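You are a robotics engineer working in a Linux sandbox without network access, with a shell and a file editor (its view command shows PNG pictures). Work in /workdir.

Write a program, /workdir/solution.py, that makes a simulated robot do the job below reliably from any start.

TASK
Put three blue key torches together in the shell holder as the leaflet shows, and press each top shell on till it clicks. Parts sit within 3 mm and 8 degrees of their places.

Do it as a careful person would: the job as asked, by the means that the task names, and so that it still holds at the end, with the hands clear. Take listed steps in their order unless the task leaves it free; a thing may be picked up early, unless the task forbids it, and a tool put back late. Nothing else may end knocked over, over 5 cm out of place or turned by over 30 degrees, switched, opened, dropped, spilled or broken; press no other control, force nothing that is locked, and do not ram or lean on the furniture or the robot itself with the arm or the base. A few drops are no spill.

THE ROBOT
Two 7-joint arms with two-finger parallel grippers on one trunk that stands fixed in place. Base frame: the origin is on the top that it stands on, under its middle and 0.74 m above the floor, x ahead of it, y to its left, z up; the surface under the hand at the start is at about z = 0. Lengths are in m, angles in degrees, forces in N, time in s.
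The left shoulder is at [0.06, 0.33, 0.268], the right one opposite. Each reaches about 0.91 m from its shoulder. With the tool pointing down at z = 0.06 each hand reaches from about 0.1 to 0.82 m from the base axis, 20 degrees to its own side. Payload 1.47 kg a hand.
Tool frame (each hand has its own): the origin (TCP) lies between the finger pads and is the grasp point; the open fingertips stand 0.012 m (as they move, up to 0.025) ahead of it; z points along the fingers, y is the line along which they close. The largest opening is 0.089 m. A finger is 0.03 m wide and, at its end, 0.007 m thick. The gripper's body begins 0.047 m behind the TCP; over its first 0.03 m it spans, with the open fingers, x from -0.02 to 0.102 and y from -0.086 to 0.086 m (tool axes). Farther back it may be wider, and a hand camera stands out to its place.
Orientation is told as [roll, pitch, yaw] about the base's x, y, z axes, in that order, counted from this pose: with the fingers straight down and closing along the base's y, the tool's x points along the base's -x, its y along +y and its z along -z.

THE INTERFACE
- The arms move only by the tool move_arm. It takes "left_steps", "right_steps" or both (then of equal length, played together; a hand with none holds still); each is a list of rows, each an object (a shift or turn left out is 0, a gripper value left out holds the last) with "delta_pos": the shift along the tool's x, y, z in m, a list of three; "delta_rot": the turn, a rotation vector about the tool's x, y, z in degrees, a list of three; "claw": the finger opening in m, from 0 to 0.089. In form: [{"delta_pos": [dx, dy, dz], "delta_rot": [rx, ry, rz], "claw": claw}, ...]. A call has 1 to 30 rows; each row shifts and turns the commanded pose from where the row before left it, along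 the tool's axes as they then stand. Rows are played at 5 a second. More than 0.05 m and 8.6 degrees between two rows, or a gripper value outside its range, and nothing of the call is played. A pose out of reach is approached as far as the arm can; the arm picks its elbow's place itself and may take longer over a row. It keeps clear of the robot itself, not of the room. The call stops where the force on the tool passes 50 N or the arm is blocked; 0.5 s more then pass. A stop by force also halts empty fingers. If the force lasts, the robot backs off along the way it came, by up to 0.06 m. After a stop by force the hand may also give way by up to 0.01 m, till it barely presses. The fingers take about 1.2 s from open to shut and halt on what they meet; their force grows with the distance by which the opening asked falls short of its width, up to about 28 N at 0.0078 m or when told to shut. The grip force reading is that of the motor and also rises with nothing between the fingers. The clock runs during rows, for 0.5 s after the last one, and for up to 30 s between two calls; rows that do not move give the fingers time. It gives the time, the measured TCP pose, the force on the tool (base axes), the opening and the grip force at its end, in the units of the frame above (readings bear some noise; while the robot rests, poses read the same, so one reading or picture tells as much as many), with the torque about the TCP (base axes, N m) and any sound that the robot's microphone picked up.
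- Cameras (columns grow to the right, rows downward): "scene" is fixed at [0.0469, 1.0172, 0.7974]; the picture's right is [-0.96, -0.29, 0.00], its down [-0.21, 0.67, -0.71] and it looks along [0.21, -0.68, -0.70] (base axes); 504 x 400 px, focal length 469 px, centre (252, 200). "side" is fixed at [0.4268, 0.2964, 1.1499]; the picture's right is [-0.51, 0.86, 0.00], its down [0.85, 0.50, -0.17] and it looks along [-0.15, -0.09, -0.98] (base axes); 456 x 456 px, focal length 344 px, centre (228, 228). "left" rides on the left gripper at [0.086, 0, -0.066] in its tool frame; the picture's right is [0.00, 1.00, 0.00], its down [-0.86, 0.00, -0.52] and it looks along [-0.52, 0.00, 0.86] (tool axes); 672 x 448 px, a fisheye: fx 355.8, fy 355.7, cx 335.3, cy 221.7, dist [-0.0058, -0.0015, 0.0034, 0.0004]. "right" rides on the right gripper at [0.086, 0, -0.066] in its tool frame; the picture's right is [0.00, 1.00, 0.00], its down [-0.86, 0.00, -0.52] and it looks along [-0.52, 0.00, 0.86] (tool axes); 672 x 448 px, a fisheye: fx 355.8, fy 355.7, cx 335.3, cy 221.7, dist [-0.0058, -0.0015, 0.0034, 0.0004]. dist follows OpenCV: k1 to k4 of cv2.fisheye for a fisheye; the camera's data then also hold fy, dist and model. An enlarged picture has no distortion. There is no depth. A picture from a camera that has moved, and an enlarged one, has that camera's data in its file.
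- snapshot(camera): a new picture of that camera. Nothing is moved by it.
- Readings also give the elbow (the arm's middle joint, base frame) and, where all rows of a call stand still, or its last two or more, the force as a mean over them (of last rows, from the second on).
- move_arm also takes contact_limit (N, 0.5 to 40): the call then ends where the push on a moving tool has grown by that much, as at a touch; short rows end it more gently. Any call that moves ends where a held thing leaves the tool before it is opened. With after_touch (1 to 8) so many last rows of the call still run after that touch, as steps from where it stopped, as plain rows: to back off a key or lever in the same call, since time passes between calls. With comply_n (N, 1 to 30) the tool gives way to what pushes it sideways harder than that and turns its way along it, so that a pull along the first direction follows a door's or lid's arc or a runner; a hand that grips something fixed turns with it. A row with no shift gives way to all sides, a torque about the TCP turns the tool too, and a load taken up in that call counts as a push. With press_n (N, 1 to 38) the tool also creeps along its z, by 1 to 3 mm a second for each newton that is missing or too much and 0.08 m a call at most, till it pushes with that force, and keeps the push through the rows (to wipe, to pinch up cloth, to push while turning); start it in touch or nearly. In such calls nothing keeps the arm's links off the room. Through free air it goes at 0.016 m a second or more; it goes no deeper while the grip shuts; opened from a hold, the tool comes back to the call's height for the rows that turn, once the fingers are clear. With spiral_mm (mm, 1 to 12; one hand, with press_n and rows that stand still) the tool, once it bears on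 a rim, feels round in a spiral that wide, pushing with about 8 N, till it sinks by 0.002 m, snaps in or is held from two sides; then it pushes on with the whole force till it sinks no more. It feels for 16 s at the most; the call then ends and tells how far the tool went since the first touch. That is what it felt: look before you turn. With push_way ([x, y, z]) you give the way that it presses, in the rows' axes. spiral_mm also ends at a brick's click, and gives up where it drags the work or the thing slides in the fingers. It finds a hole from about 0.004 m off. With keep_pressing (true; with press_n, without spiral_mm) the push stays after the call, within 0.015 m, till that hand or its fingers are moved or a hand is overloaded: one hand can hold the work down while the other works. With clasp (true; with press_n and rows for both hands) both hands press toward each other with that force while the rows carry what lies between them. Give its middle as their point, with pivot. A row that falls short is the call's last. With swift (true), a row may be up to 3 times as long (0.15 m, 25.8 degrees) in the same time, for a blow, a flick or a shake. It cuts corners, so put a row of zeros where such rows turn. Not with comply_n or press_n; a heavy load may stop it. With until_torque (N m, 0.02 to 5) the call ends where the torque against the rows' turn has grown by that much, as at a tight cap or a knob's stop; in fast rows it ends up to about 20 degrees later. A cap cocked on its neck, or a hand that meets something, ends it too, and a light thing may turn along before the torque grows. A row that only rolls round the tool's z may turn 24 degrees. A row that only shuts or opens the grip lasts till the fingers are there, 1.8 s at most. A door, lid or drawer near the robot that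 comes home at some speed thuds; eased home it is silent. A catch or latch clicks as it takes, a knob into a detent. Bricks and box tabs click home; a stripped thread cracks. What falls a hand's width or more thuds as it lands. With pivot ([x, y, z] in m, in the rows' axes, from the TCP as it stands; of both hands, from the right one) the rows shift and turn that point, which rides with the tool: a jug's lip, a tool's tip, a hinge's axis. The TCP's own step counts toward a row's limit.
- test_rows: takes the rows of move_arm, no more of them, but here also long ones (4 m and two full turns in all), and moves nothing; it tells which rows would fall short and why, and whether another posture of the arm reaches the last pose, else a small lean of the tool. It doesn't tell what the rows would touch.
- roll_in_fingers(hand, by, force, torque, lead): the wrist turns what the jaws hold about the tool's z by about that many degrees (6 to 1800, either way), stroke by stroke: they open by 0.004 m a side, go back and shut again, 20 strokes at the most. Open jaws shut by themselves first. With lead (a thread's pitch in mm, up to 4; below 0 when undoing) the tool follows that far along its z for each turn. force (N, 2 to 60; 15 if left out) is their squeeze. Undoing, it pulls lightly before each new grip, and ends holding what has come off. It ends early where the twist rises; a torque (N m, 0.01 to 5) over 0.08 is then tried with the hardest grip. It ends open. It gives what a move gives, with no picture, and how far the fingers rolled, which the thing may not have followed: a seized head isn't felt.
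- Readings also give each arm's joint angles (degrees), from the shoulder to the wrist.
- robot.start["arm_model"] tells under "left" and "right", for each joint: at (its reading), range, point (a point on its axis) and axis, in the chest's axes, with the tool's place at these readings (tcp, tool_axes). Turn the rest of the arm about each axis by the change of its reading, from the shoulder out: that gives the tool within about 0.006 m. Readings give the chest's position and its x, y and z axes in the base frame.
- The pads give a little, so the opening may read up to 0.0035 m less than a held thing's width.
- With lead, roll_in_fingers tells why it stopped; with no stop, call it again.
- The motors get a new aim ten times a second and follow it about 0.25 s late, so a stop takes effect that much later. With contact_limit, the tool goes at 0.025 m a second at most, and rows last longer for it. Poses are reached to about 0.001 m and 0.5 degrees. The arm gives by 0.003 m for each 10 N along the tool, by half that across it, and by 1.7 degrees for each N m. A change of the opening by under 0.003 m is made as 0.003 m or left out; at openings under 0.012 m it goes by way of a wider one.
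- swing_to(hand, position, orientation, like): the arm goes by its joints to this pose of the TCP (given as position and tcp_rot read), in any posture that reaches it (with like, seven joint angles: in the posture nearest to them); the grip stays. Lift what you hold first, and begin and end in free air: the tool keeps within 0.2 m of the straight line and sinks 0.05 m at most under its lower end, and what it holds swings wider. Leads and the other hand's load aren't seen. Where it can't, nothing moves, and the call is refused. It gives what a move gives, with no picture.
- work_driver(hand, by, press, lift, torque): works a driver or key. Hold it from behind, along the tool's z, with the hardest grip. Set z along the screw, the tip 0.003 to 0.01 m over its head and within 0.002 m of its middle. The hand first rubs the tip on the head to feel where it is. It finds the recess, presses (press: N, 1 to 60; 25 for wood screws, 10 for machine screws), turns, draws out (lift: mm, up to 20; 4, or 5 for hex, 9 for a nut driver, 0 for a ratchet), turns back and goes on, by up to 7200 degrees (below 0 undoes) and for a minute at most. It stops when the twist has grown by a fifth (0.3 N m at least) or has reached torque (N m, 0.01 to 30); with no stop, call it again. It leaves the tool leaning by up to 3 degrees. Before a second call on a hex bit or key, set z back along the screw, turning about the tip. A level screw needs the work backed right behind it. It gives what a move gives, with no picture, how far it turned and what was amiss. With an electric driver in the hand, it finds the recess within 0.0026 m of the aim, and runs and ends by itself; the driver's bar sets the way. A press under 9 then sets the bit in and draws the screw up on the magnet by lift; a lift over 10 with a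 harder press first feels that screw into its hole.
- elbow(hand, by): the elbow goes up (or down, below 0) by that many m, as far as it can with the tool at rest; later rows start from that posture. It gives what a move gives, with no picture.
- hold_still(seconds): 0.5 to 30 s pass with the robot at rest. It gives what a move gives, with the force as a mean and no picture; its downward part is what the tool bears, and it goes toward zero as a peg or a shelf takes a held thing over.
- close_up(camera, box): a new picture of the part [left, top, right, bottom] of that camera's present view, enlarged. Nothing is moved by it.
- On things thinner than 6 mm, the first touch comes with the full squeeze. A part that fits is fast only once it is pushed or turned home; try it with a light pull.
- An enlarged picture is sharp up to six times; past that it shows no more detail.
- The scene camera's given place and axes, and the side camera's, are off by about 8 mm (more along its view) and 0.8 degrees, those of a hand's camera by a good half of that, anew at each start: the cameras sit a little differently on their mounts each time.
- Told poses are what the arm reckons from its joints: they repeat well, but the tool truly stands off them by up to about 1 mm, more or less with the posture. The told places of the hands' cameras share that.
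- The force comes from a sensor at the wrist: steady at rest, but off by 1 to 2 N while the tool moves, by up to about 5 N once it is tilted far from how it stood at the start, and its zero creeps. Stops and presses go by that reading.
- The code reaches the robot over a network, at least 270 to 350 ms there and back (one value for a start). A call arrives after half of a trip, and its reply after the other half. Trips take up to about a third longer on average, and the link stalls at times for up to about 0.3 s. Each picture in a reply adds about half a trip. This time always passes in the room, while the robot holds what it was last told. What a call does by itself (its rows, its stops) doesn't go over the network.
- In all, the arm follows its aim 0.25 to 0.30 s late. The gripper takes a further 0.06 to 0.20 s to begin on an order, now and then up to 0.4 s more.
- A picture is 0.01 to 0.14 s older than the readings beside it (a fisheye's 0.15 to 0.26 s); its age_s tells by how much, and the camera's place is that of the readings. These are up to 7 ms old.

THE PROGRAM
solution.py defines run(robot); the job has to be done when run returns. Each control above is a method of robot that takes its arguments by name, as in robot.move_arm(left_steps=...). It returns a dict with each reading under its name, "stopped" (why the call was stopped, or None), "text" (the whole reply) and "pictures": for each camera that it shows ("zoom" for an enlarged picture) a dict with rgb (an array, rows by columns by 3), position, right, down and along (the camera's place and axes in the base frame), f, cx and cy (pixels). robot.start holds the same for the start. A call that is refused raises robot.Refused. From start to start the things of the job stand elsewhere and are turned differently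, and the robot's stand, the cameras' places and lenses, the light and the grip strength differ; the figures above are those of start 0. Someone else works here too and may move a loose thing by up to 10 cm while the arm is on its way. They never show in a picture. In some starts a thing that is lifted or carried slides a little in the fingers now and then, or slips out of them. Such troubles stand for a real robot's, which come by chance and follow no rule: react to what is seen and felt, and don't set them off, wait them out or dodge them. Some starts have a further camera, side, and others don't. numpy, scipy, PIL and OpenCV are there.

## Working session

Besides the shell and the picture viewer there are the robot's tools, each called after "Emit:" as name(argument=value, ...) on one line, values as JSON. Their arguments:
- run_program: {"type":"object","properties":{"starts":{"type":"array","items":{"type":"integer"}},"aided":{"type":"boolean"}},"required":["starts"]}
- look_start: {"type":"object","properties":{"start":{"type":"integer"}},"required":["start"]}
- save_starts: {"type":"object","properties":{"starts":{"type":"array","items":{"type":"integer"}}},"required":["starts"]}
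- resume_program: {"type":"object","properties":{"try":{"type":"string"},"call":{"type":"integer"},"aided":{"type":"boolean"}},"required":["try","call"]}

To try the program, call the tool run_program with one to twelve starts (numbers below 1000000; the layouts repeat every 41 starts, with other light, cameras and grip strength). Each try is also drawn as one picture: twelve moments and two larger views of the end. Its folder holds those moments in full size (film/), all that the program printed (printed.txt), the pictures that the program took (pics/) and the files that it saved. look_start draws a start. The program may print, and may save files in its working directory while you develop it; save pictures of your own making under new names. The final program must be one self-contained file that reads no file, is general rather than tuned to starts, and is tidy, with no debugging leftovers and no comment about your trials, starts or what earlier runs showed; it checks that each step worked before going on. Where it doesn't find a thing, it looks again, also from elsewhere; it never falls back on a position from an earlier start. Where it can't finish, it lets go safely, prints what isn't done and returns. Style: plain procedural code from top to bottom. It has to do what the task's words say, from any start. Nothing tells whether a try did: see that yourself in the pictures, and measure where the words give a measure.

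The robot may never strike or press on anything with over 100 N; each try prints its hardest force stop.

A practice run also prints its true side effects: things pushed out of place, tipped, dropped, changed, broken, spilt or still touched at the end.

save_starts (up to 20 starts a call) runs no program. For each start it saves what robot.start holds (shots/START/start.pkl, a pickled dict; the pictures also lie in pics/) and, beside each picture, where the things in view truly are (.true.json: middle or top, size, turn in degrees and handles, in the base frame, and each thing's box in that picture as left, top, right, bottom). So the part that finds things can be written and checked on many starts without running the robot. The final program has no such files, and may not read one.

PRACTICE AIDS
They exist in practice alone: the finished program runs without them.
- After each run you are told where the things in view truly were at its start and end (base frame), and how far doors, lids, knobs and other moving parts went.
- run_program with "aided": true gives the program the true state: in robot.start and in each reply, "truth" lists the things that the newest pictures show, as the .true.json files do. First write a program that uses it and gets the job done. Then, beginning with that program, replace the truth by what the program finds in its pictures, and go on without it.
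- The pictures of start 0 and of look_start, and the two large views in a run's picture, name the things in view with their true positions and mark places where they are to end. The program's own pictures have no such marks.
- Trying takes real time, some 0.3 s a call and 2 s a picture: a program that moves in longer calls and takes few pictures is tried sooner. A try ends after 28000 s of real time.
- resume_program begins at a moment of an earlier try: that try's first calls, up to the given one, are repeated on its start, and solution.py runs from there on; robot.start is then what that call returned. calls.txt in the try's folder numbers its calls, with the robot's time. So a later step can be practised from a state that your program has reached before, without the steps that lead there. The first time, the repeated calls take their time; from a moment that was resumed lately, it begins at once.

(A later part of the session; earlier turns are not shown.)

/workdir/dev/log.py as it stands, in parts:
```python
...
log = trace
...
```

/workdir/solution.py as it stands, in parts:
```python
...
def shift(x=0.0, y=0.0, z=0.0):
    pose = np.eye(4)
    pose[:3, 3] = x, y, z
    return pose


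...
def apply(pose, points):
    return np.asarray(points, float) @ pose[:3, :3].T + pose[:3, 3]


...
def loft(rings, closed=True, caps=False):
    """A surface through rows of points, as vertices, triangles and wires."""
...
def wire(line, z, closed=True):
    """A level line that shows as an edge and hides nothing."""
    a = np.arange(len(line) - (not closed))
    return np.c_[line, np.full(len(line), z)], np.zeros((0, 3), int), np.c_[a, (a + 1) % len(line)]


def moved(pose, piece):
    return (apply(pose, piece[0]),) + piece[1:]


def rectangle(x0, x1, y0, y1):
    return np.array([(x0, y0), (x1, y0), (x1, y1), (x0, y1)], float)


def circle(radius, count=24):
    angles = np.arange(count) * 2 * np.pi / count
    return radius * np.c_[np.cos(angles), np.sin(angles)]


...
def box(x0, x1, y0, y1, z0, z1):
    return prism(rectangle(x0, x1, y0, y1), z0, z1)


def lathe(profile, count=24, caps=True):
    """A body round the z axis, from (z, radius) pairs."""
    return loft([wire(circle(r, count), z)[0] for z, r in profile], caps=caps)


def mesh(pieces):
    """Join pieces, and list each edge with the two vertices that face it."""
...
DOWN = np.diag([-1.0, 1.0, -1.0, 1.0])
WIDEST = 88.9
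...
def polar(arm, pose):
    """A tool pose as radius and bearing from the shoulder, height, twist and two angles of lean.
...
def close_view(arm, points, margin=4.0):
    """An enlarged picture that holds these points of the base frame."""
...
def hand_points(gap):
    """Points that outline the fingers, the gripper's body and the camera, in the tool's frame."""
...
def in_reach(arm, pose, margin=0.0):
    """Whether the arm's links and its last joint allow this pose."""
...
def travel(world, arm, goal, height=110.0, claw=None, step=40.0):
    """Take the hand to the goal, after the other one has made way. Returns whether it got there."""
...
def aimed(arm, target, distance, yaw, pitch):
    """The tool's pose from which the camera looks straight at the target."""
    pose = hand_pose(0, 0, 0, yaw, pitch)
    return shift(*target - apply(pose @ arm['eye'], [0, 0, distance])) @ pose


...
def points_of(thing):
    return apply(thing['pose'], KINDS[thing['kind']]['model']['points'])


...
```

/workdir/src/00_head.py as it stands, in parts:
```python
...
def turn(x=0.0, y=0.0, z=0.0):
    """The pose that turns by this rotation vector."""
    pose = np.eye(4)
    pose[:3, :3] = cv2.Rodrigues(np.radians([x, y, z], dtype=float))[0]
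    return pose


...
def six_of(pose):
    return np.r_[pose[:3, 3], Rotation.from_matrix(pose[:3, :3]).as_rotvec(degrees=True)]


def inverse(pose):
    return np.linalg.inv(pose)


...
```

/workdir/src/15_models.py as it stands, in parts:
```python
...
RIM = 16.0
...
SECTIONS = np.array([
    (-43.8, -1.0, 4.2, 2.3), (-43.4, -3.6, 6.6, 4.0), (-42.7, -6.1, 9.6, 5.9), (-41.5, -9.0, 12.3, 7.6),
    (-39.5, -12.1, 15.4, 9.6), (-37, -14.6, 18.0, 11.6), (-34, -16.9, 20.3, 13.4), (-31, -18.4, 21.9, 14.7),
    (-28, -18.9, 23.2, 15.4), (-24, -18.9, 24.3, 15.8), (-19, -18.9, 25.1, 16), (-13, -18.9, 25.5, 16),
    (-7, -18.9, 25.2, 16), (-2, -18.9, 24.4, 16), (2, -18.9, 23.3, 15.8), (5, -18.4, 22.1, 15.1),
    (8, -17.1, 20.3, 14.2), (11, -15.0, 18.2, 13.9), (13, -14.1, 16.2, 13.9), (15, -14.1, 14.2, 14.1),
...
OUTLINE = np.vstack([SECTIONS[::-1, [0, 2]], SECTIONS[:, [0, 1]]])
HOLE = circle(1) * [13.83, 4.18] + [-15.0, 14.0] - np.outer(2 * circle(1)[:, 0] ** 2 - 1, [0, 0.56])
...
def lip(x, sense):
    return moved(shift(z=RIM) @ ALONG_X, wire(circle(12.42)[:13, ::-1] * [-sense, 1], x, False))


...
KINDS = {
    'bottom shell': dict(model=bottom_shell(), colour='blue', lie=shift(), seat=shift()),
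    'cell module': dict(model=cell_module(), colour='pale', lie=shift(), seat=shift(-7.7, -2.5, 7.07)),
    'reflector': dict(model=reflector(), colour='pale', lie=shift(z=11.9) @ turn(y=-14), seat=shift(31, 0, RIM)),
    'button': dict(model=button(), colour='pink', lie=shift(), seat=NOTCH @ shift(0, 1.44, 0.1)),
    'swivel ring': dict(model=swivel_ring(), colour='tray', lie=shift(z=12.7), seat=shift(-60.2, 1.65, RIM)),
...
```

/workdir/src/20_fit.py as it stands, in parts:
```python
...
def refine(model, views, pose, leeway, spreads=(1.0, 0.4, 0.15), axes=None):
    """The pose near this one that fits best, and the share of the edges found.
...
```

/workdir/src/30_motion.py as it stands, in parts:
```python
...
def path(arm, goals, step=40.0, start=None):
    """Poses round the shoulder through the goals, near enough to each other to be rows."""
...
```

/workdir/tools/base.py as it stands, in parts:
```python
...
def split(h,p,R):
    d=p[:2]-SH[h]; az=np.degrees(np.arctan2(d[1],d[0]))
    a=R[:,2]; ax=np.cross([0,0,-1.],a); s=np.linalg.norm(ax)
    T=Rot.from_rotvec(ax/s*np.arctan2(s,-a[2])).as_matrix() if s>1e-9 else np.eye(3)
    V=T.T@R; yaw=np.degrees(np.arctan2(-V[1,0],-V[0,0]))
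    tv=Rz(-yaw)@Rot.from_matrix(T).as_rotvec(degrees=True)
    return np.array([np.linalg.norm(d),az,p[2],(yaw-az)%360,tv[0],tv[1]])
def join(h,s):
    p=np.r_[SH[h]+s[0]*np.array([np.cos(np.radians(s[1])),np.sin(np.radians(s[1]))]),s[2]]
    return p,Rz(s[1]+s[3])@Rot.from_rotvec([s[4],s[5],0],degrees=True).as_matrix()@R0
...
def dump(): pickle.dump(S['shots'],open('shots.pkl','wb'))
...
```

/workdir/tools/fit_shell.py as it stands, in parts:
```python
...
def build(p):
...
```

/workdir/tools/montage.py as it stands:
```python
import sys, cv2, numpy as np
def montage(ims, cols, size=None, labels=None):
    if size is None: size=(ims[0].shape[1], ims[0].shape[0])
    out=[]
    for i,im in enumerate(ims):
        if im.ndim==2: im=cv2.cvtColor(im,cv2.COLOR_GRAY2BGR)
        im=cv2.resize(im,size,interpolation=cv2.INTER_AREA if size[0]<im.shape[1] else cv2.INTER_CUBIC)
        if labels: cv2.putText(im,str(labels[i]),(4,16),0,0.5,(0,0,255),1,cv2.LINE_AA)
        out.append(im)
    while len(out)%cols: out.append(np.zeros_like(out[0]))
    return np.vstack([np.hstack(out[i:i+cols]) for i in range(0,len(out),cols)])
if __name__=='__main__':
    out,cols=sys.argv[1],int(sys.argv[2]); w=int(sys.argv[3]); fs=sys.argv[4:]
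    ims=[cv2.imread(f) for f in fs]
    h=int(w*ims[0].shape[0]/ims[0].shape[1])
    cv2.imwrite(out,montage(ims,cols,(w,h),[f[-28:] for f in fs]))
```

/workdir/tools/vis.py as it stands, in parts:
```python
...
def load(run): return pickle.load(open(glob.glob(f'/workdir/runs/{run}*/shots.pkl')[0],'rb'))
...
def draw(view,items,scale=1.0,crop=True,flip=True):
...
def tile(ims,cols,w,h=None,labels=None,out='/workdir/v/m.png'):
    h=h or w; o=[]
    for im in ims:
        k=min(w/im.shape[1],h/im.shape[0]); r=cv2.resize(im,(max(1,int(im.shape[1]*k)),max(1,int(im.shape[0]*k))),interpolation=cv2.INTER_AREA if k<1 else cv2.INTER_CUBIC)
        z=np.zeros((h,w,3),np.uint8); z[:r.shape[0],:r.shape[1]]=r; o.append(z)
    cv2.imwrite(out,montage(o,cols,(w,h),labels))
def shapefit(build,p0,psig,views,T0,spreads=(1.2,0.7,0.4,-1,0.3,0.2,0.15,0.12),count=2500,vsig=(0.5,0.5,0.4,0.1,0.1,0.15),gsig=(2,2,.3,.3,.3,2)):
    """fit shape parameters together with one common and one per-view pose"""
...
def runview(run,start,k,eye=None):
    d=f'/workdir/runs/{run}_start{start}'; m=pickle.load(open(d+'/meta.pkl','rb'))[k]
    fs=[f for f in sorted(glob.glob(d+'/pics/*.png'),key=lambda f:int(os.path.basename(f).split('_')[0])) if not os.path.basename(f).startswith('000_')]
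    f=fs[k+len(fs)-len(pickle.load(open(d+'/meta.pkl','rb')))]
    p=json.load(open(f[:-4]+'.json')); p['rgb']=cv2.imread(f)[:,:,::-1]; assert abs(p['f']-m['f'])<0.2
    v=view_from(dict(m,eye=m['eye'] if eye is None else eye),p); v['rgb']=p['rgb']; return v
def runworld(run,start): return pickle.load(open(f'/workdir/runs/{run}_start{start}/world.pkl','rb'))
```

```bash
cd /workdir; python - <<'E'
import sys; sys.path.insert(0,'tools')
from vis import *
o=pickle.load(open('runs/009_start0/shots.pkl','rb'))
p0=o[0]['pose'][:3,3]
for s in o: print(s['aim'], s['pose'][:3,3]-p0, s['pose'][:3,3]-p0-s['aim'])
print(o[3]['text'], o[3]['keys'])
E
python - <<'E'
import re
print(open('/workdir/runs/007_start0/log.txt').read()[:3000])
E
```

```text
[0. 0. 0.] [0. 0. 0.] [0. 0. 0.]
[0.3 0.  0. ] [1.1 0.1 0.2] [0.8 0.1 0.2]
[0.6 0.  0. ] [1.1 0.1 0.2] [0.5 0.1 0.2]
[0.9 0.  0. ] [1.  0.1 0.2] [0.1 0.1 0.2]
[1.2 0.  0. ] [1.  0.1 0.2] [-0.2  0.1  0.2]
[1.5 0.  0. ] [1.  0.1 0.2] [-0.5  0.1  0.2]
[1.8 0.  0. ] [2.2 0.4 0.1] [0.4 0.4 0.1]
[1.8 0.3 0. ] [2.  0.4 0. ] [0.2 0.1 0. ]
[1.8 0.6 0. ] [2.  0.4 0. ] [ 0.2 -0.2  0. ]
[1.8 0.9 0. ] [2.  0.4 0. ] [ 0.2 -0.5  0. ]
[1.8 1.2 0. ] [ 2.6  1.5 -0.1] [ 0.8  0.3 -0.1]
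[1.8 1.5 0. ] [2.6 1.5 0. ] [0.8 0.  0. ]
[1.8 1.2 0. ] [2.6 1.5 0. ] [0.8 0.3 0. ]
[1.8 0.9 0. ] [2.6 1.5 0. ] [0.8 0.6 0. ]
[1.8 0.6 0. ] [2.9 0.3 0.2] [ 1.1 -0.3  0.2]
[1.5 0.6 0. ] [1.9 0.1 0. ] [ 0.4 -0.5  0. ]
[1.2 0.6 0. ] [2.1 0.4 0. ] [ 0.9 -0.2  0. ]
[0.9 0.6 0. ] [ 2.   0.2 -0.1] [ 1.1 -0.4 -0.1]
[2.9 0.6 0. ] [ 3.2  0.6 -0.3] [ 0.3 -0.  -0.3]
[0.9 0.6 0. ] [ 1.7  0.8 -0.3] [ 0.8  0.2 -0.3]
[0.9 2.6 0. ] [ 1.3  2.1 -0.5] [ 0.4 -0.5 -0.5]
[0.9 0.6 0. ] [ 1.8  1.1 -0.2] [ 0.9  0.5 -0.2]
[ 0.9  0.6 10. ] [1.5 0.8 9.7] [ 0.6  0.2 -0.3]
[0.9 0.6 0. ] [1.9 0.5 0.3] [ 1.  -0.1  0.3]
[ 0.9  0.6 -2. ] [ 1.7  0.3 -1.5] [ 0.8 -0.3  0.5]
[ 0.9  0.6 -4. ] [ 1.7  0.6 -2.8] [ 0.8 -0.   1.2]
[ 0.9  0.6 -6. ] [ 2.2  0.2 -4.2] [ 1.3 -0.4  1.8]
[ 1.2  0.6 -8. ] [ 2.3  0.3 -4.1] [ 1.1 -0.3  3.9]
[  1.2   0.9 -10. ] [ 2.1 -0.2 -6.2] [ 0.9 -1.1  3.8]
[1.2 0.9 0. ] [2.2 0.4 3. ] [ 1.  -0.5  3. ]
[ 1.2  0.9 40. ] [ 4.1 -0.5 43.1] [ 2.9 -1.4  3.1]
[1.2 0.9 0. ] [ 2.8 -0.2  3.7] [ 1.6 -1.1  3.7]
4.05 times; it has an f, cx and cy of its own ['stopped', 'text', '4.05 times; it has an f, cx and cy of its own', 'pictures']
mv right [ 300. -500.  300.] [  0.   0. 150.] err [-0.3  0.5  0. ] [-0.1  0.1 -0.2] [-17.6, -38.0, -13.0, 137.3, -8.2, 80.0, 3.7] 0.0888 [-0.2, 0.0, 0.1] 
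mv left [300. 550. 300.] [   0.    0. -140.] err [ 0.  -0.5  0.8] [-0.1 -0.1 -0.1] [-14.1, -33.1, -22.0, 132.6, -11.9, 78.7, 9.4] 0.0888 [-0.3, 0.4, 0.2] 
mv left [148.  594.2  78.1] [ -0.  31. -27.] err [0.5 0.1 1.1] [-0.  -0.   0.1] [-62.7, -15.4, 10.4, 162.7, -40.1, 46.1, 132.1] 0.0888 [-0.2, 0.1, 0.4] 
mv left [113.  612.8  64.5] [  0. -15. -87.] err [-0.1  0.3  0.3] [0.  0.  0.1] [-34.5, -8.6, -47.6, 152.2, -4.3, 48.4, 15.3] 0.0888 [-0.1, 0.3, 0.0] 
mv left [113.8 612.   64.5] [   0.  -15. -177.] err [-0.   0.4  1.1] [ 0. -0.  0.] [-23.5, -18.0, -50.4, 158.6, -39.8, 46.5, -37.5] 0.0888 [-0.5, 0.2, 0.4] 
mv left [113.6 611.5  64.5] [  0. -15. 138.] err [-0.   0.1  0.7] [-0.3  0.1 -0. ] [-20.8, -32.4, -58.5, 165.4, -63.9, 46.0, -66.8] 0.0888 [-0.1, -0.1, 0.2] 
mv left [112.2 612.   64.5] [  0. -15.   3.] err [0.8 0.  0.9] [-0.1 -0.1 -0.1] [-54.1, -20.7, -37.1, 166.9, 5.7, 29.2, 88.5] 0.0888 [0.2, 0.1, 0.3] 
mv left [ 93.3 611.   60.9] [  0. -35.   3.] err [1.4 0.  1.1] [-0.1 -0.1  0. ] [-38.5, -24.5, -70.4, 163.9, 19.8, 34.6, 60.3] 0.0888 [0.1, 0.3, -0.1] 
mv left [194.3 540.2  73.1] [  0.  31. -32.] err [ 1.3 -0.3  1.5] [ 0.1  0.1 -0.1] [-55.4, -17.6, 20.3, 164.6, -31.1, 48.4, 135.6] 0.0888 [-0.3, -0.2, 0.3] 
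mv left [161.  561.8  59.5] [  0. -15. -92.] err [ 0.8 -0.5  0.6] [ 0.1 -0.  -0.1] [-28.2, -16.2, -44.0, 159.6, -8.9, 46.9, 25.3] 0.0888 [-0.1, 0.3, 0.1] 
mv left [161.8 561.   59.5] [  0. -15. 178.] err [ 1.1 -0.8  1.4] [-0.2  0.  -0. ] [-15.2, -23.0, -45.9, 163.5, -40.1, 49.1, -28.6] 0.0888 [0.1, 0.2, 0.4] 
mv left [161.6 560.4  59.5] [  0. -15. 133.] err [ 1.2 -1.4  1.5] [-0.2 -0.1  0. ] [-12.8, -37.7, -53.2, 170.7, -63.2, 50.4, -58.1] 0.0888 [0.1, 0.1, 0.4] 
mv left [180.7 560.3  55.9] [  0. -35. 178.] err [ 1.2 -0.7  1.6] [-0.2 -0.1  0.1] [-9.9, -0.5, -33.8, 151.4, -28.8, 58.7, -24.0] 0.0888 [-0.2, -0.3, 0.3] 
mv left [295.8  98.8  82.1] [-0. 31. 45.] err [ 1.9 -0.2  2.7] [-0.1 -0.3  0.1] [76.6, -5.7, -48.4, 149.9, 34.7, 48.6, -132.9] 0.0888 [-0.2, 0.4, 0.0] 
mv left [267.2  71.   68.5] [  0. -15.   0.] err [ 0.9 -0.8  2.3] [ 0.1 -0.1  0. ] [66.4, -12.0, -13.2, 161.7, -36.7, 25.4, -94.0] 0.0888 [0.2, 0.4, 0.0] 
mv left [268.   70.2  68.5] [  0. -15.  90.] err [ 1.4 -1.1  2.1] [-0.1 -0.3  0. ] [59.5, -0.3, -3.7, 145.1, -11.5, 48.1, -25.5] 0.0888 [0.3, 0.0, 0.0] 
mv left [268.8  71.   68.5] [  0. -15. 180.] err [ 1.8 -0.7  2.4] [-0.1 -0.1 -0.1] [54.0, -1.6, -8.6, 146.7, 14.4, 46.2, 34.3] 0.0888 [-0.3, 0.2, 0.2] 
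mv left [268.   48.6  63.8] [  0. -38.  90.] err [ 1.1 -1.4  2.1] [ 0.  -0.2 -0. ] [64.2, 19.7, -0.6, 122.1, -16.5, 73.8, -16.7] 0.0888 [0.1, -0.7, 0.1] 
mv left [312.5  42.5 204.1] [-0. 31. 45.] err [ 1.5 -0.2  2.7] [ 0.1 -0.3 -0.1] [64.3, -12.8, -30.2, 135.6, 26.8, 63.8, -113.9] 0.0888 [-0.2, 0.5, 0.0] 
mv left [404.7  24.7 127.1] [-0. 31. 45.] err [ 1.4 -0.3  2.3] [-0.1  
```

```bash
cd /workdir; cat > dev/log.py <<'E'

import pickle, time, base64
np.set_printoptions(suppress=True, linewidth=200, precision=2)
LOG = open('log.txt', 'w')
SHOTS = []
CALLS = [0]
def trace(*a):
    LOG.write(' '.join(str(round(float(x), 2)) if isinstance(x, (float, np.floating)) else str(x).replace('np.float64', '') for x in a) + '\n'); LOG.flush()
log = trace
_view_from = view_from
def view_from(arm, picture):
    view = _view_from(arm, picture)
    SHOTS.append(dict(hand=arm['hand'], pose=arm['pose'], eye=arm['eye'], gap=arm['gap'], f=picture['f'], position=np.array(picture['position'])))
    pickle.dump(SHOTS, open('meta.pkl', 'wb'))
    LOG.write('[%d] ' % (len(SHOTS) - 1))
    return view
class Counted:
    def __init__(self, robot): self.robot = robot; self.start = robot.start; self.Refused = robot.Refused
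    def __getattr__(self, name):
        def call(**k):
            CALLS[0] += 1
            return getattr(self.robot, name)(**k)
        return call
def save_world(world, name=None):
    strip = lambda a: {k: v for k, v in a.items() if k != 'robot'}
    pickle.dump(dict(world, arms=[strip(a) for a in world['arms']]), open(name or 'world_%d.pkl' % CALLS[0], 'wb'))
    if not name: trace('=== saved at call', CALLS[0], 'cpu', time.process_time())
def resumed(robot):
    CALLS[0] = RESUME_CALL
    world = pickle.loads(base64.b64decode(RESUME_WORLD))
    robot = Counted(robot)
    for arm in world['arms']: arm['robot'] = robot
    return world
E
cat > tools/build.sh <<'E'
#!/bin/bash
# build.sh [-r run_dir call] [dev files...]
cd /workdir
R=""
if [ "$1" = "-r" ]; then R="$2"; C="$3"; shift 3; fi
cat src/[0-8]*.py "$@" > solution.py
if [ -n "$R" ]; then
  F=runs/$R/world_$C.pkl; [ -f $F ] || F=runs/$R/world.pkl
  printf "\nRESUME_CALL = $C\nRESUME_WORLD = '%s'\n" "$(base64 -w0 $F)" >> solution.py
fi
python -m py_compile solution.py && wc -l solution.py
E
cat > dev/topviews.py <<'E'

def run(robot):
    world = resumed(robot)
    arm = world['arms'][1]
    thing = [t for t in world['things'] if t['kind'] == 'top shell' and t['pose'][1, 3] < -100][0]
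    target = apply(thing['pose'], [0, 2, 22])
    bearing = polar(arm, shift(*target) @ DOWN)[1]
    for twist, pitch in [(180, 31), (225, -15), (270, -15), (315, -15), (335, 5), (270, 10), (180, -15), (135, -15), (90, -15), (45, -15), (25, 5), (90, 31), (150, -25)]:
        for distance in (150, 170, 190, 220):
            goal = aimed(arm, target, distance, bearing + twist, pitch)
            if in_reach(arm, goal, 5) and apply(goal, hand_points(WIDEST))[:, 2].min() > 35:
                break
        else:
            trace('skip', twist, pitch); continue
        ok = travel(world, arm, goal, 110, WIDEST)
        view = close_view(arm, points_of(thing), 6)
        trace(twist, pitch, distance, ok)
    save_world(world)
E
tools/build.sh -r 010_start0 71 dev/log.py dev/topviews.py
```

```text
935 solution.py
```

Emit:
resume_program(try="010_start0", call=71)

```text
start 0: the program ran to its end; ended at 220 s after 25 calls; force stops 0; side effects: none; picture: runs/011_start0/film.png
truly, at the start (base frame, m): bottom shell middle [0.299, 0.538, 0.01], turned 149.0 degrees; cell module middle [0.462, 0.151, 0.009], turned 101.0 degrees; lamp reflector middle [0.245, 0.347, 0.012], turned -34.0 degrees; large button middle [0.395, 0.118, 0.004], turned 59.0 degrees; swivel ring middle [0.268, 0.071, 0.013], turned 0.0 degrees; bottom shell middle [0.493, 0.687, 0.01], turned -55.0 degrees; cell module middle [0.174, 0.293, 0.009], turned 59.0 degrees; lamp reflector middle [0.161, 0.054, 0.012], turned 130.0 degrees; large button middle [0.161, 0.561, 0.004], turned 88.0 degrees; swivel ring middle [0.268, 0.015, 0.013], turned 0.0 degrees; bottom shell middle [0.421, 0.503, 0.01], turned 121.0 degrees; cell module middle [0.113, 0.612, 0.009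], turned 93.0 degrees; lamp reflector middle [0.451, -0.147, 0.012], turned 31.0 degrees; large button middle [0.148, 0.477, 0.004], turned -86.0 degrees; swivel ring middle [0.268, -0.041, 0.013], turned 0.0 degrees; top shell middle [0.179, 0.201, 0.008], turned -159.0 degrees
truly, at the end (base frame, m): bottom shell middle [0.299, 0.538, 0.01], turned 149.0 degrees; cell module middle [0.462, 0.151, 0.009], turned 101.0 degrees; lamp reflector middle [0.245, 0.347, 0.012], turned -34.0 degrees; large button middle [0.395, 0.118, 0.004], turned 59.0 degrees; swivel ring middle [0.268, 0.071, 0.013], turned 0.0 degrees; bottom shell middle [0.493, 0.687, 0.01], turned -55.0 degrees; cell module middle [0.174, 0.293, 0.009], turned 59.0 degrees; lamp reflector middle [0.161, 0.054, 0.012], turned 130.0 degrees; large button middle [0.161, 0.561, 0.004], turned 88.0 degrees; swivel ring middle [0.268, 0.015, 0.013], turned 0.0 degrees; bottom shell middle [0.421, 0.503, 0.01], turned 121.0 degrees; cell module middle [0.113, 0.612, 0.009], turned 93.0 degrees; lamp reflector middle [0.451, -0.147, 0.012], turned 31.0 degrees; large button middle [0.148, 0.477, 0.004], turned -86.0 degrees; swivel ring middle [0.268, -0.041, 0.013], turned 0.0 degrees; top shell middle [0.179, 0.201, 0.008], turned -159.0 degrees
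```

```bash
cd /workdir; cat runs/011_start0/log.txt; ls runs/011_start0/pics | head -50 | tr '\n' ' '; cat runs/011_start0/calls.txt | sed -n '1,3p;70,75p'; python - <<'E'
import sys; sys.path.insert(0,'tools')
from vis import *
w=runworld('010',0)
thing=[t for t in w['things'] if t['kind']=='top shell' and t['pose'][1,3]<-100][0]
n=len(pickle.load(open('runs/011_start0/meta.pkl','rb')))
vs=[runview('011',0,k) for k in range(n)]
T,f=refine(KINDS['top shell']['model'],vs,thing['pose'],(3,3,1,.3,.3,3))
print(six_of(T),f)
tile([draw(v,[(KINDS['top shell']['model'],inverse(v['pose'])@T)],flip=False) for v in vs[:12]],4,400)
E
```

```text
skip 180 31
[0] 225 -15 150 True
[1] 270 -15 150 True
[2] 315 -15 150 True
[3] 335 5 150 True
[4] 270 10 150 True
[5] 180 -15 150 True
[6] 135 -15 150 True
[7] 90 -15 150 True
[8] 45 -15 150 True
[9] 25 5 150 True
[10] 90 31 170 True
[11] 150 -25 150 True
=== saved at call 96 cpu 1.01
092_zoom.json 092_zoom.png 096_zoom.json 096_zoom.png 098_zoom.json 098_zoom.png 100_zoom.json 100_zoom.png 103_zoom.json 103_zoom.png 105_zoom.json 105_zoom.png 107_zoom.json 107_zoom.png 110_zoom.json 110_zoom.png 112_zoom.json 112_zoom.png 114_zoom.json 114_zoom.png 116_zoom.json 116_zoom.png 119_zoom.json 119_zoom.png 121_zoom.json 121_zoom.png 1 0.2 s snapshot
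2 0.6 s snapshot
3 1.8 s move_arm
70 165.9 s snapshot
71 166.4 s close_up
72 172.6 s move_arm
73 178.3 s move_arm
74 178.6 s close_up
75 181.6 s move_arm
[ 306.75 -170.4   -15.6    -2.75   -0.51   32.34] 0.2848072278189608
```

View /workdir/v/m.png

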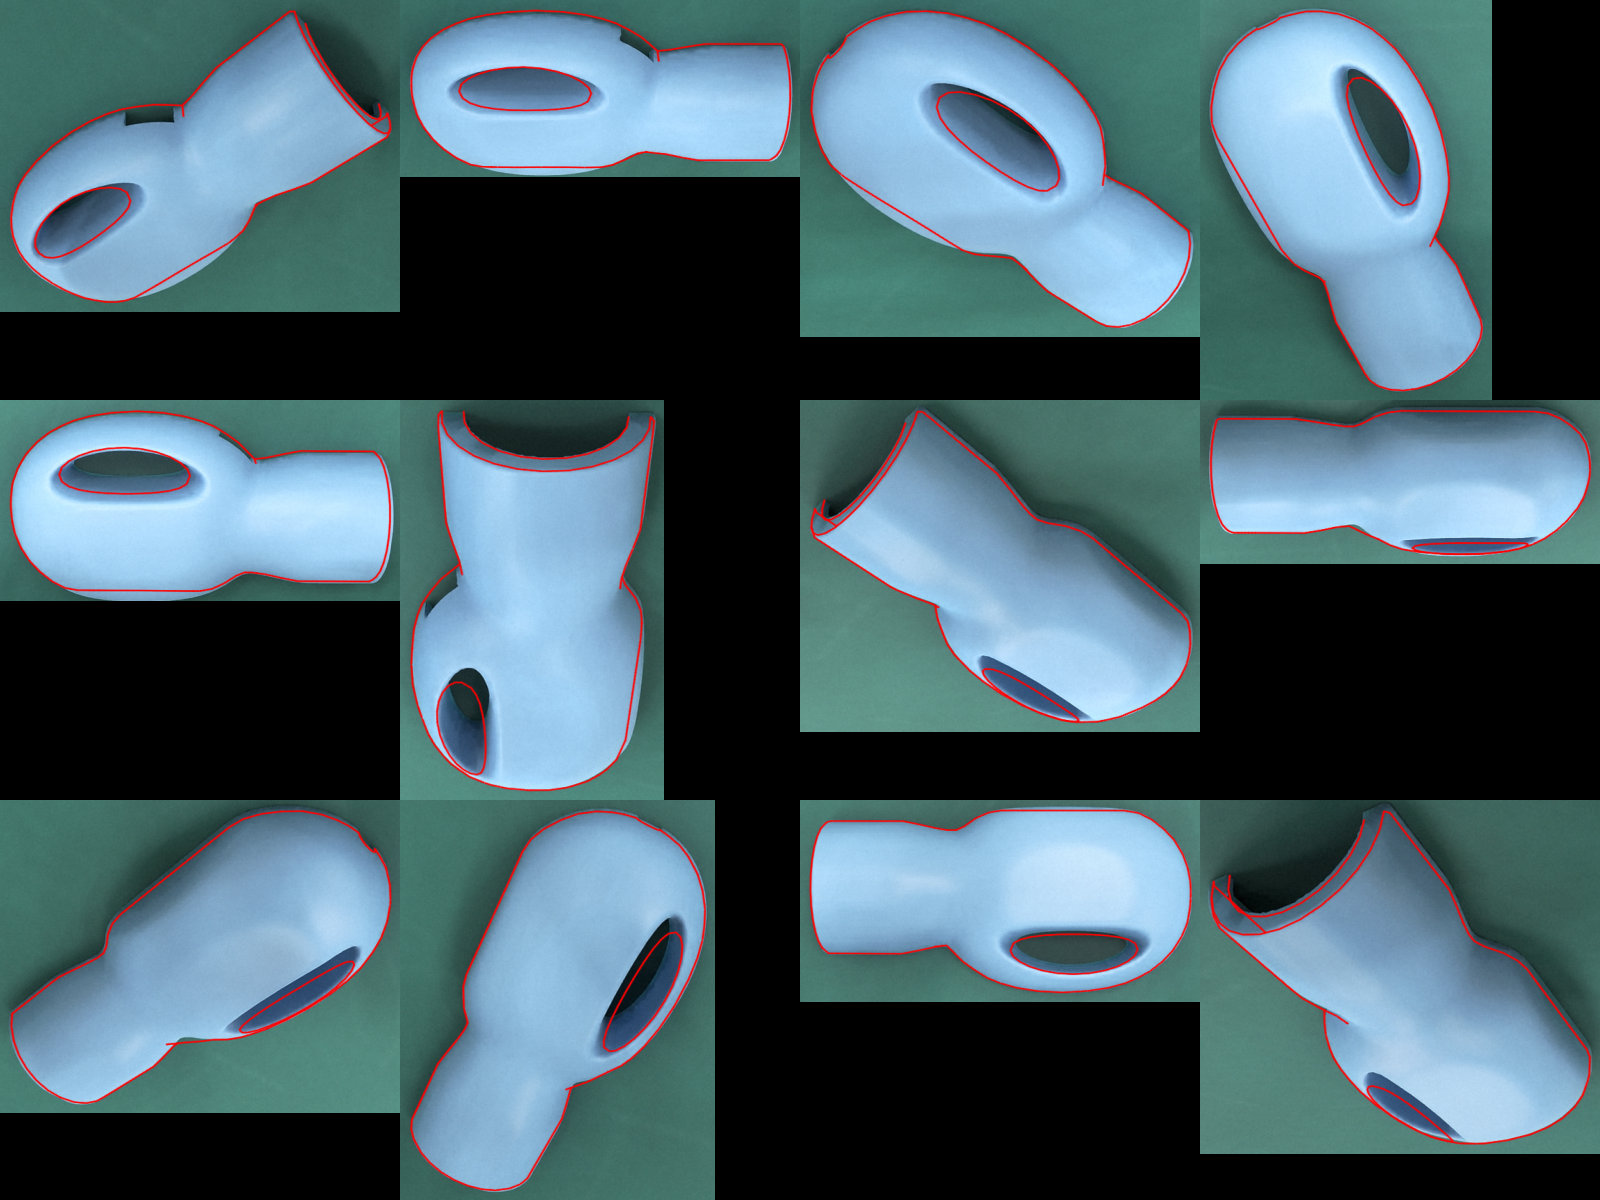

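```bash
cd /workdir; cat > tools/fit_top.py <<'E'
import sys; sys.path.insert(0,'tools')
from vis import *
w=runworld('010',0)
thing=[t for t in w['things'] if t['kind']=='top shell' and t['pose'][1,3]<-100][0]
vs=[runview('011',0,k) for k in range(12)]
S=SECTIONS.copy()
body=S[:,0]<=8
S[body&(S[:,0]>-32),1]=3.2-S[body&(S[:,0]>-32),2]
S[body,3]=(S[body,2]-S[body,1])/2*0.8
n=len(S)
def dome2(sections,sense,soft,top,power):
    x,low,high,depth=sections.T[:,:,None]
    across,up=circle(1,32)[:17].T
    y=(high+low+(high-low)*np.sign(across)*np.abs(across)**power)/2
    y=np.logaddexp(y/soft,-18.9/soft)*soft
    z=-np.logaddexp(-depth*np.abs(up)**power/soft,-top/soft)*soft
    return loft(np.stack([x+0*y,y,RIM+sense*z],-1),closed=False)
def sec(p):
    s=S.copy(); s[:,3]=p[:n]; s[:,1]=p[n:2*n]; s[:,2]=p[2*n:3*n]; return s
def build(p):
    return mesh([dome2(sec(p),1,p[3*n],p[3*n+1],p[3*n+2]),lip(44.2,1)])
p0=np.r_[S[:,3],S[:,1],S[:,2],0.4,16.0,1.0]
sig=np.r_[np.full(n,0.5),np.full(n,0.08),np.full(n,0.08),0.1,0.1,0.01]
T0=shift(306.75,-170.4,-16)@turn(z=32.3)
p,Ts=shapefit(build,p0,sig,vs,T0,spreads=(1.5,1.0,-1,0.8,0.6,0.4,0.3,0.2,0.15,0.12),count=1200,vsig=(0.6,0.6,0.5,0.15,0.15,0.15),gsig=(2,2,1,.3,.3,2))
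print(np.c_[sec(p),SECTIONS[:,1:]]); print(p[3*n:])
pickle.dump((p,Ts),open('tools/top_p.pkl','wb'))
tile([draw(v,[(build(p),T)],flip=False) for v,T in zip(vs,Ts)],4,400)
E
time python tools/fit_top.py
```

```text
found 0.787 g [0.02 0.68 0.97 0.2  0.2  0.17]
[[ 0.26  0.63 -0.15  0.37 -0.    0.04]
 [-0.01  0.89  0.16  0.23 -0.24  0.04]
 [-0.54  0.85 -0.05 -0.04 -0.03  0.03]
 [-0.77  0.3   0.23 -0.09  0.36 -0.04]
 [ 0.25  0.04  0.32  0.1   0.35 -0.02]
 [ 0.4  -0.03 -0.4   0.13 -0.01  0.01]
 [ 0.52 -0.7  -0.03 -0.08 -0.07 -0.03]
 [-0.04 -0.72  0.06 -0.14 -0.01  0.05]
 [-0.51 -0.66  0.02 -0.18  0.11  0.05]
 [-0.69  0.05  0.23  0.01  0.24 -0.01]
 [-0.14  0.18  0.03  0.1  -0.52 -0.15]
 [ 1.26 -0.76 -0.16 -0.35 -0.14  0.02]]
[[-43.8   -1.03   4.34   2.59  -1.     4.2    2.3 ]
 [-43.4   -3.63   6.78   3.64  -3.6    6.6    4.  ]
 [-42.7   -6.2    9.66   5.53  -6.1    9.6    5.9 ]
 [-41.5   -9.02  12.39   7.66  -9.    12.3    7.6 ]
 [-39.5  -12.08  15.47   9.88 -12.1   15.4    9.6 ]
 [-37.   -14.69  18.08  11.88 -14.6   18.    11.6 ]
 [-34.   -16.98  20.35  13.67 -16.9   20.3   13.4 ]
 [-31.   -18.66  21.98  15.03 -18.4   21.9   14.7 ]
 [-28.   -20.01  23.25  15.94 -18.9   23.2   15.4 ]
 [-24.   -21.2   24.4   16.75 -18.9   24.3   15.8 ]
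 [-19.   -21.93  25.22  17.52 -18.9   25.1   16.  ]
 [-13.   -22.21  25.51  17.82 -18.9   25.5   16.  ]
 [ -7.   -21.93  25.26  17.67 -18.9   25.2   16.  ]
 [ -2.   -21.17  24.51  17.1  -18.9   24.4   16.  ]
 [  2.   -20.15  23.41  16.13 -18.9   23.3   15.8 ]
 [  5.   -18.82  22.18  15.34 -18.4   22.1   15.1 ]
 [  8.   -17.2   20.5   14.16 -17.1   20.3   14.2 ]
 [ 11.   -15.04  18.23  13.31 -15.    18.2   13.9 ]
 [ 13.   -14.06  16.19  13.45 -14.1   16.2   13.9 ]
 [ 15.   -14.07  14.35  13.23 -14.1   14.2   14.1 ]
 [ 18.   -14.57  14.56  13.74 -14.6   14.6   14.6 ]
 [ 22.   -15.43  15.48  14.68 -15.5   15.5   15.4 ]
 [ 26.   -16.24  16.27  15.41 -16.3   16.3   16.  ]
 [ 43.5  -16.33  16.37  15.52 -16.3   16.3   16.  ]
 [ 44.2  -15.67  15.81  15.77 -15.7   15.7   15.5 ]]
[ 0.47 16.3   0.94]
real	0m23.301s
user	0m24.975s
sys	0m0.349s
```

View /workdir/v/m.png

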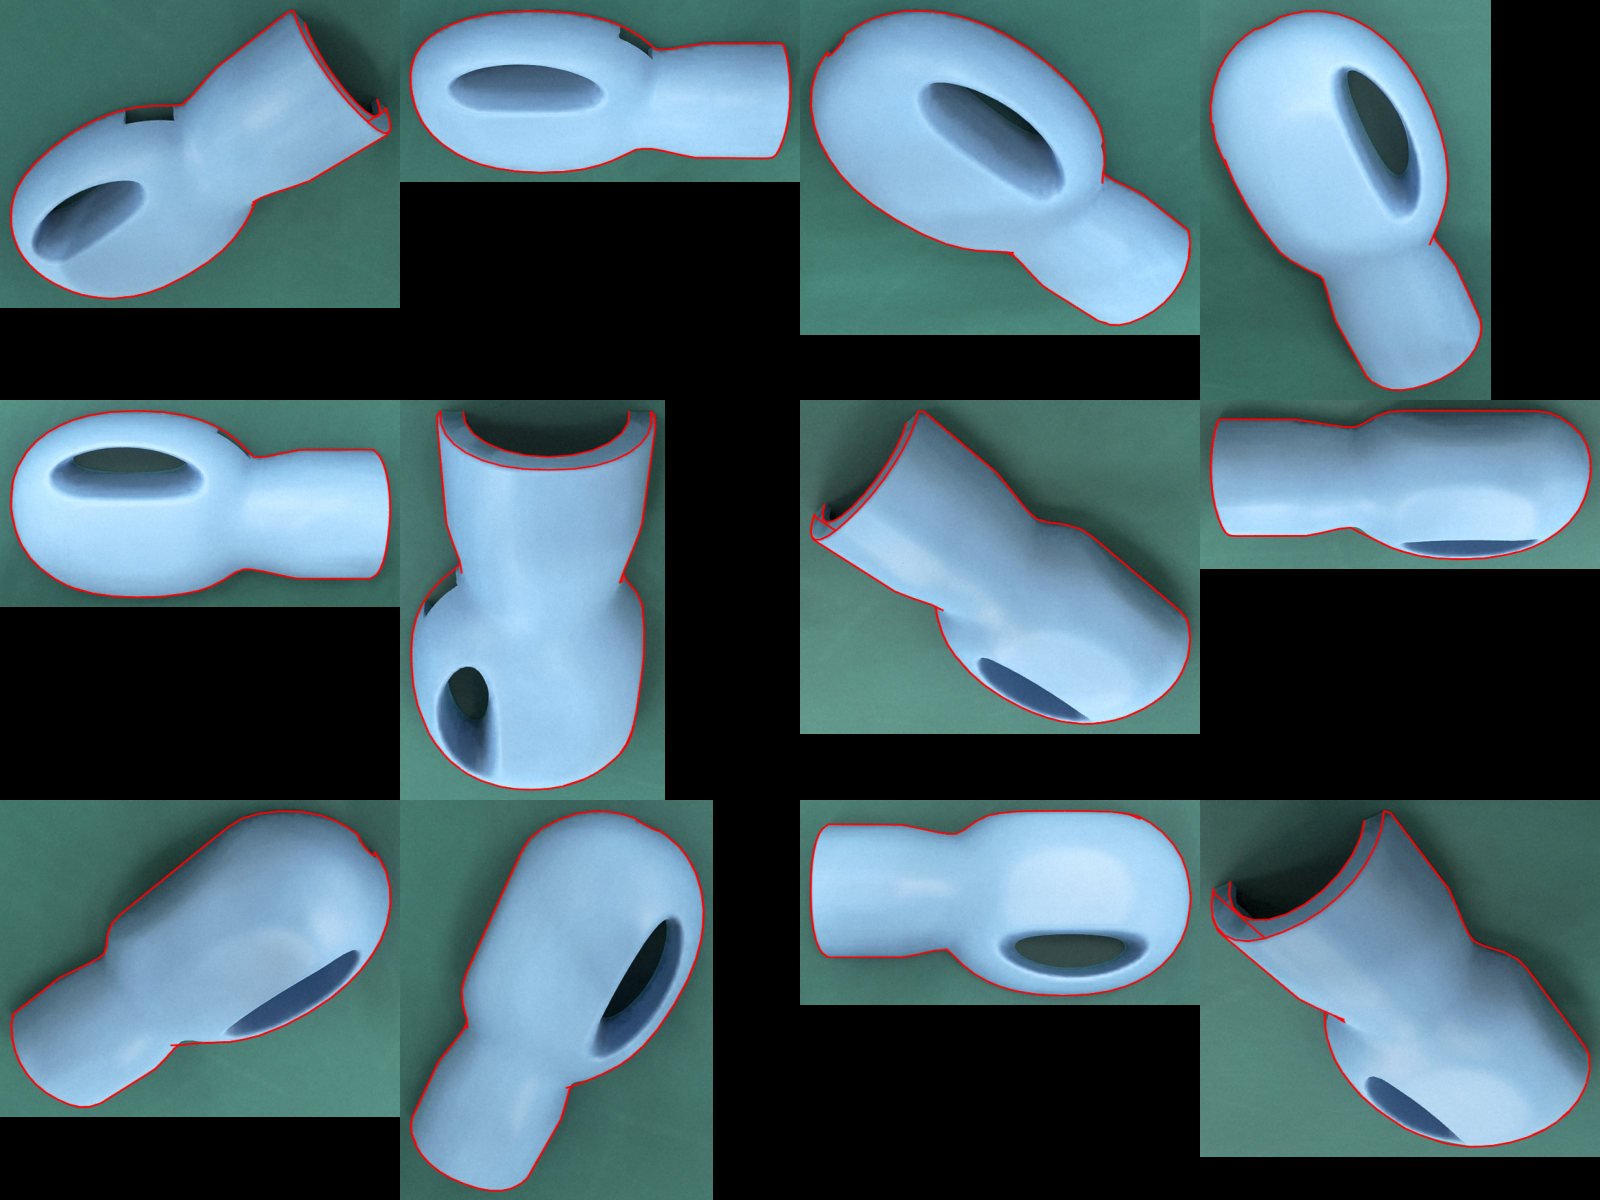

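```bash
cd /workdir; cat > tools/fit_top2.py <<'E'
exec(open('tools/fit_top.py').read().split("p0=np.r_")[0])
pp,_=pickle.load(open('tools/top_p.pkl','rb'))
S=sec(pp); head=S[:,0]>=15; S[head,3]=(S[head,2]-S[head,1])/2
def build(p):
    s=sec(p); return mesh([dome2(s,1,p[3*n],p[3*n+1],np.interp(s[:,:1],[8,18],[p[3*n+2],p[3*n+3]])),lip(44.2,1)])
p0=np.r_[S[:,3],S[:,1],S[:,2],0.45,16.3,0.94,1.0]
sig=np.r_[np.full(n,0.3),np.full(n,0.05),np.full(n,0.05),0.1,0.1,0.01,0.005]
T0=shift(306.75,-170.4,-15.1)@turn(z=32.45)@shift(0,0.7)
p,Ts=shapefit(build,p0,sig,vs,T0,spreads=(1.0,0.6,0.4,-1,0.4,0.3,0.2,0.15,0.12,0.12),count=1500,vsig=(0.6,0.6,0.5,0.15,0.15,0.15),gsig=(2,2,1,.3,.3,2))
print(np.round(sec(p),2).tolist()); print(p[3*n:])
pickle.dump((p,Ts),open('tools/top_p2.pkl','wb'))
E
python tools/fit_top2.py
cat > tools/fit_holder.py <<'E'
import sys; sys.path.insert(0,'tools')
from vis import *
w=runworld('010',0)
vs=[runview('010',0,k,w['arms'][0]['eye']) for k in range(3,9)]
def build(p):
    peg=lathe([(0,p[12]),(p[13],p[12]),(p[14],p[15])],10)
    pieces=[]
    for k in (-1,0,1):
        pieces+=[wire(line+[0,k*80],0) for line in (OUTLINE,HOLE)]
        pieces+=[moved(shift(x,y+80*k),peg) for x,y in p[:12].reshape(6,2)]
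        pieces+=[box(p[16],p[17],p[18]+80*k,p[19]+80*k,0,p[20])]
    pieces+=[wire(rectangle(*p[21:25]),0)]
    return mesh(pieces)
p0=np.r_[47,14,47,-14,35,20,35,-20,-41,19,-40,-17.5,3.3,15,19,1.2,-86,-76,-3.5,6.5,15,-100,62,-127,133]
sig=np.r_[np.full(12,1.0),0.3,2,2,0.3,np.full(5,2.0),np.full(4,4.0)]
p,Ts=shapefit(build,p0,sig,vs,w['holder']@turn(z=0.3),spreads=(1.5,0.8,0.5,-1,3,2,1.5,1,0.7,0.5,0.4,0.3,0.25),count=2500,vsig=(0.6,0.6,0.5,0.15,0.15,0.15),gsig=(2,2,1,.3,.3,2))
print(p)
tile([draw(v,[(build(p),T)],flip=False,scale=1.5) for v,T in list(zip(vs,Ts))[:4]],2,800)
E
python tools/fit_holder.py
```

```text
found 0.822 g [ 0.05 -0.02  0.01  0.2   0.14 -0.  ]
[[ 0.17  0.53 -0.25  0.36  0.09 -0.04]
 [-0.01  0.89  0.13  0.36 -0.16 -0.03]
 [-0.54  0.93 -0.01  0.14  0.01 -0.02]
 [-0.74  0.33  0.25  0.05  0.29 -0.06]
 [ 0.28  0.04  0.32  0.14  0.25 -0.07]
 [ 0.44 -0.06 -0.39  0.11 -0.07  0.02]
 [ 0.46 -0.67 -0.1  -0.14 -0.02  0.05]
 [-0.03 -0.75  0.05 -0.28  0.03  0.1 ]
 [-0.46 -0.7   0.01 -0.36  0.09  0.1 ]
 [-0.63  0.04  0.18 -0.05  0.11  0.03]
 [-0.13  0.17  0.    0.14 -0.47 -0.14]
 [ 1.2  -0.75 -0.19 -0.41 -0.11  0.07]]
[[-43.8, -1.06, 4.4, 2.65], [-43.4, -3.65, 6.86, 3.78], [-42.7, -6.23, 9.7, 5.65], [-41.5, -9.04, 12.44, 7.68], [-39.5, -12.06, 15.49, 9.89], [-37.0, -14.67, 18.08, 11.9], [-34.0, -16.95, 20.36, 13.6], [-31.0, -18.69, 21.99, 14.76], [-28.0, -20.0, 23.25, 15.66], [-24.0, -21.21, 24.41, 16.43], [-19.0, -21.93, 25.22, 17.17], [-13.0, -22.2, 25.49, 17.47], [-7.0, -21.91, 25.26, 17.3], [-2.0, -21.17, 24.5, 16.71], [2.0, -20.13, 23.41, 15.78], [5.0, -18.82, 22.15, 15.03], [8.0, -17.18, 20.52, 13.88], [11.0, -15.03, 18.22, 13.15], [13.0, -14.05, 16.19, 13.61], [15.0, -14.08, 14.39, 13.54], [18.0, -14.57, 14.6, 14.39], [22.0, -15.45, 15.53, 15.28], [26.0, -16.26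, 16.32, 16.07], [43.5, -16.35, 16.44, 16.14], [44.2, -15.89, 16.0, 16.0]]
[ 0.58 16.17  0.9   0.99]
found 0.578 g [-0.13 -0.73 -0.96 -0.02 -0.12 -0.  ]
[[-0.15 -0.01  0.18  0.05  0.12  0.1 ]
 [-0.02 -0.03 -0.12 -0.1   0.07  0.  ]
 [ 0.01  0.15 -0.04 -0.07 -0.05 -0.03]
 [-0.01 -0.08 -0.02 -0.01 -0.08 -0.04]
 [-0.01 -0.06  0.06 -0.02 -0.08  0.01]
 [ 0.16 -0.04 -0.31  0.14 -0.02 -0.04]]
[  48.11   13.57   48.11  -13.42   35.65   19.37   35.63  -19.24  -40.23   19.11  -39.88  -15.97    3.04   11.75   14.49    1.42  -86.28  -74.59   -4.84
    8.28   14.53  -98.58   61.96 -129.11  128.88]
```

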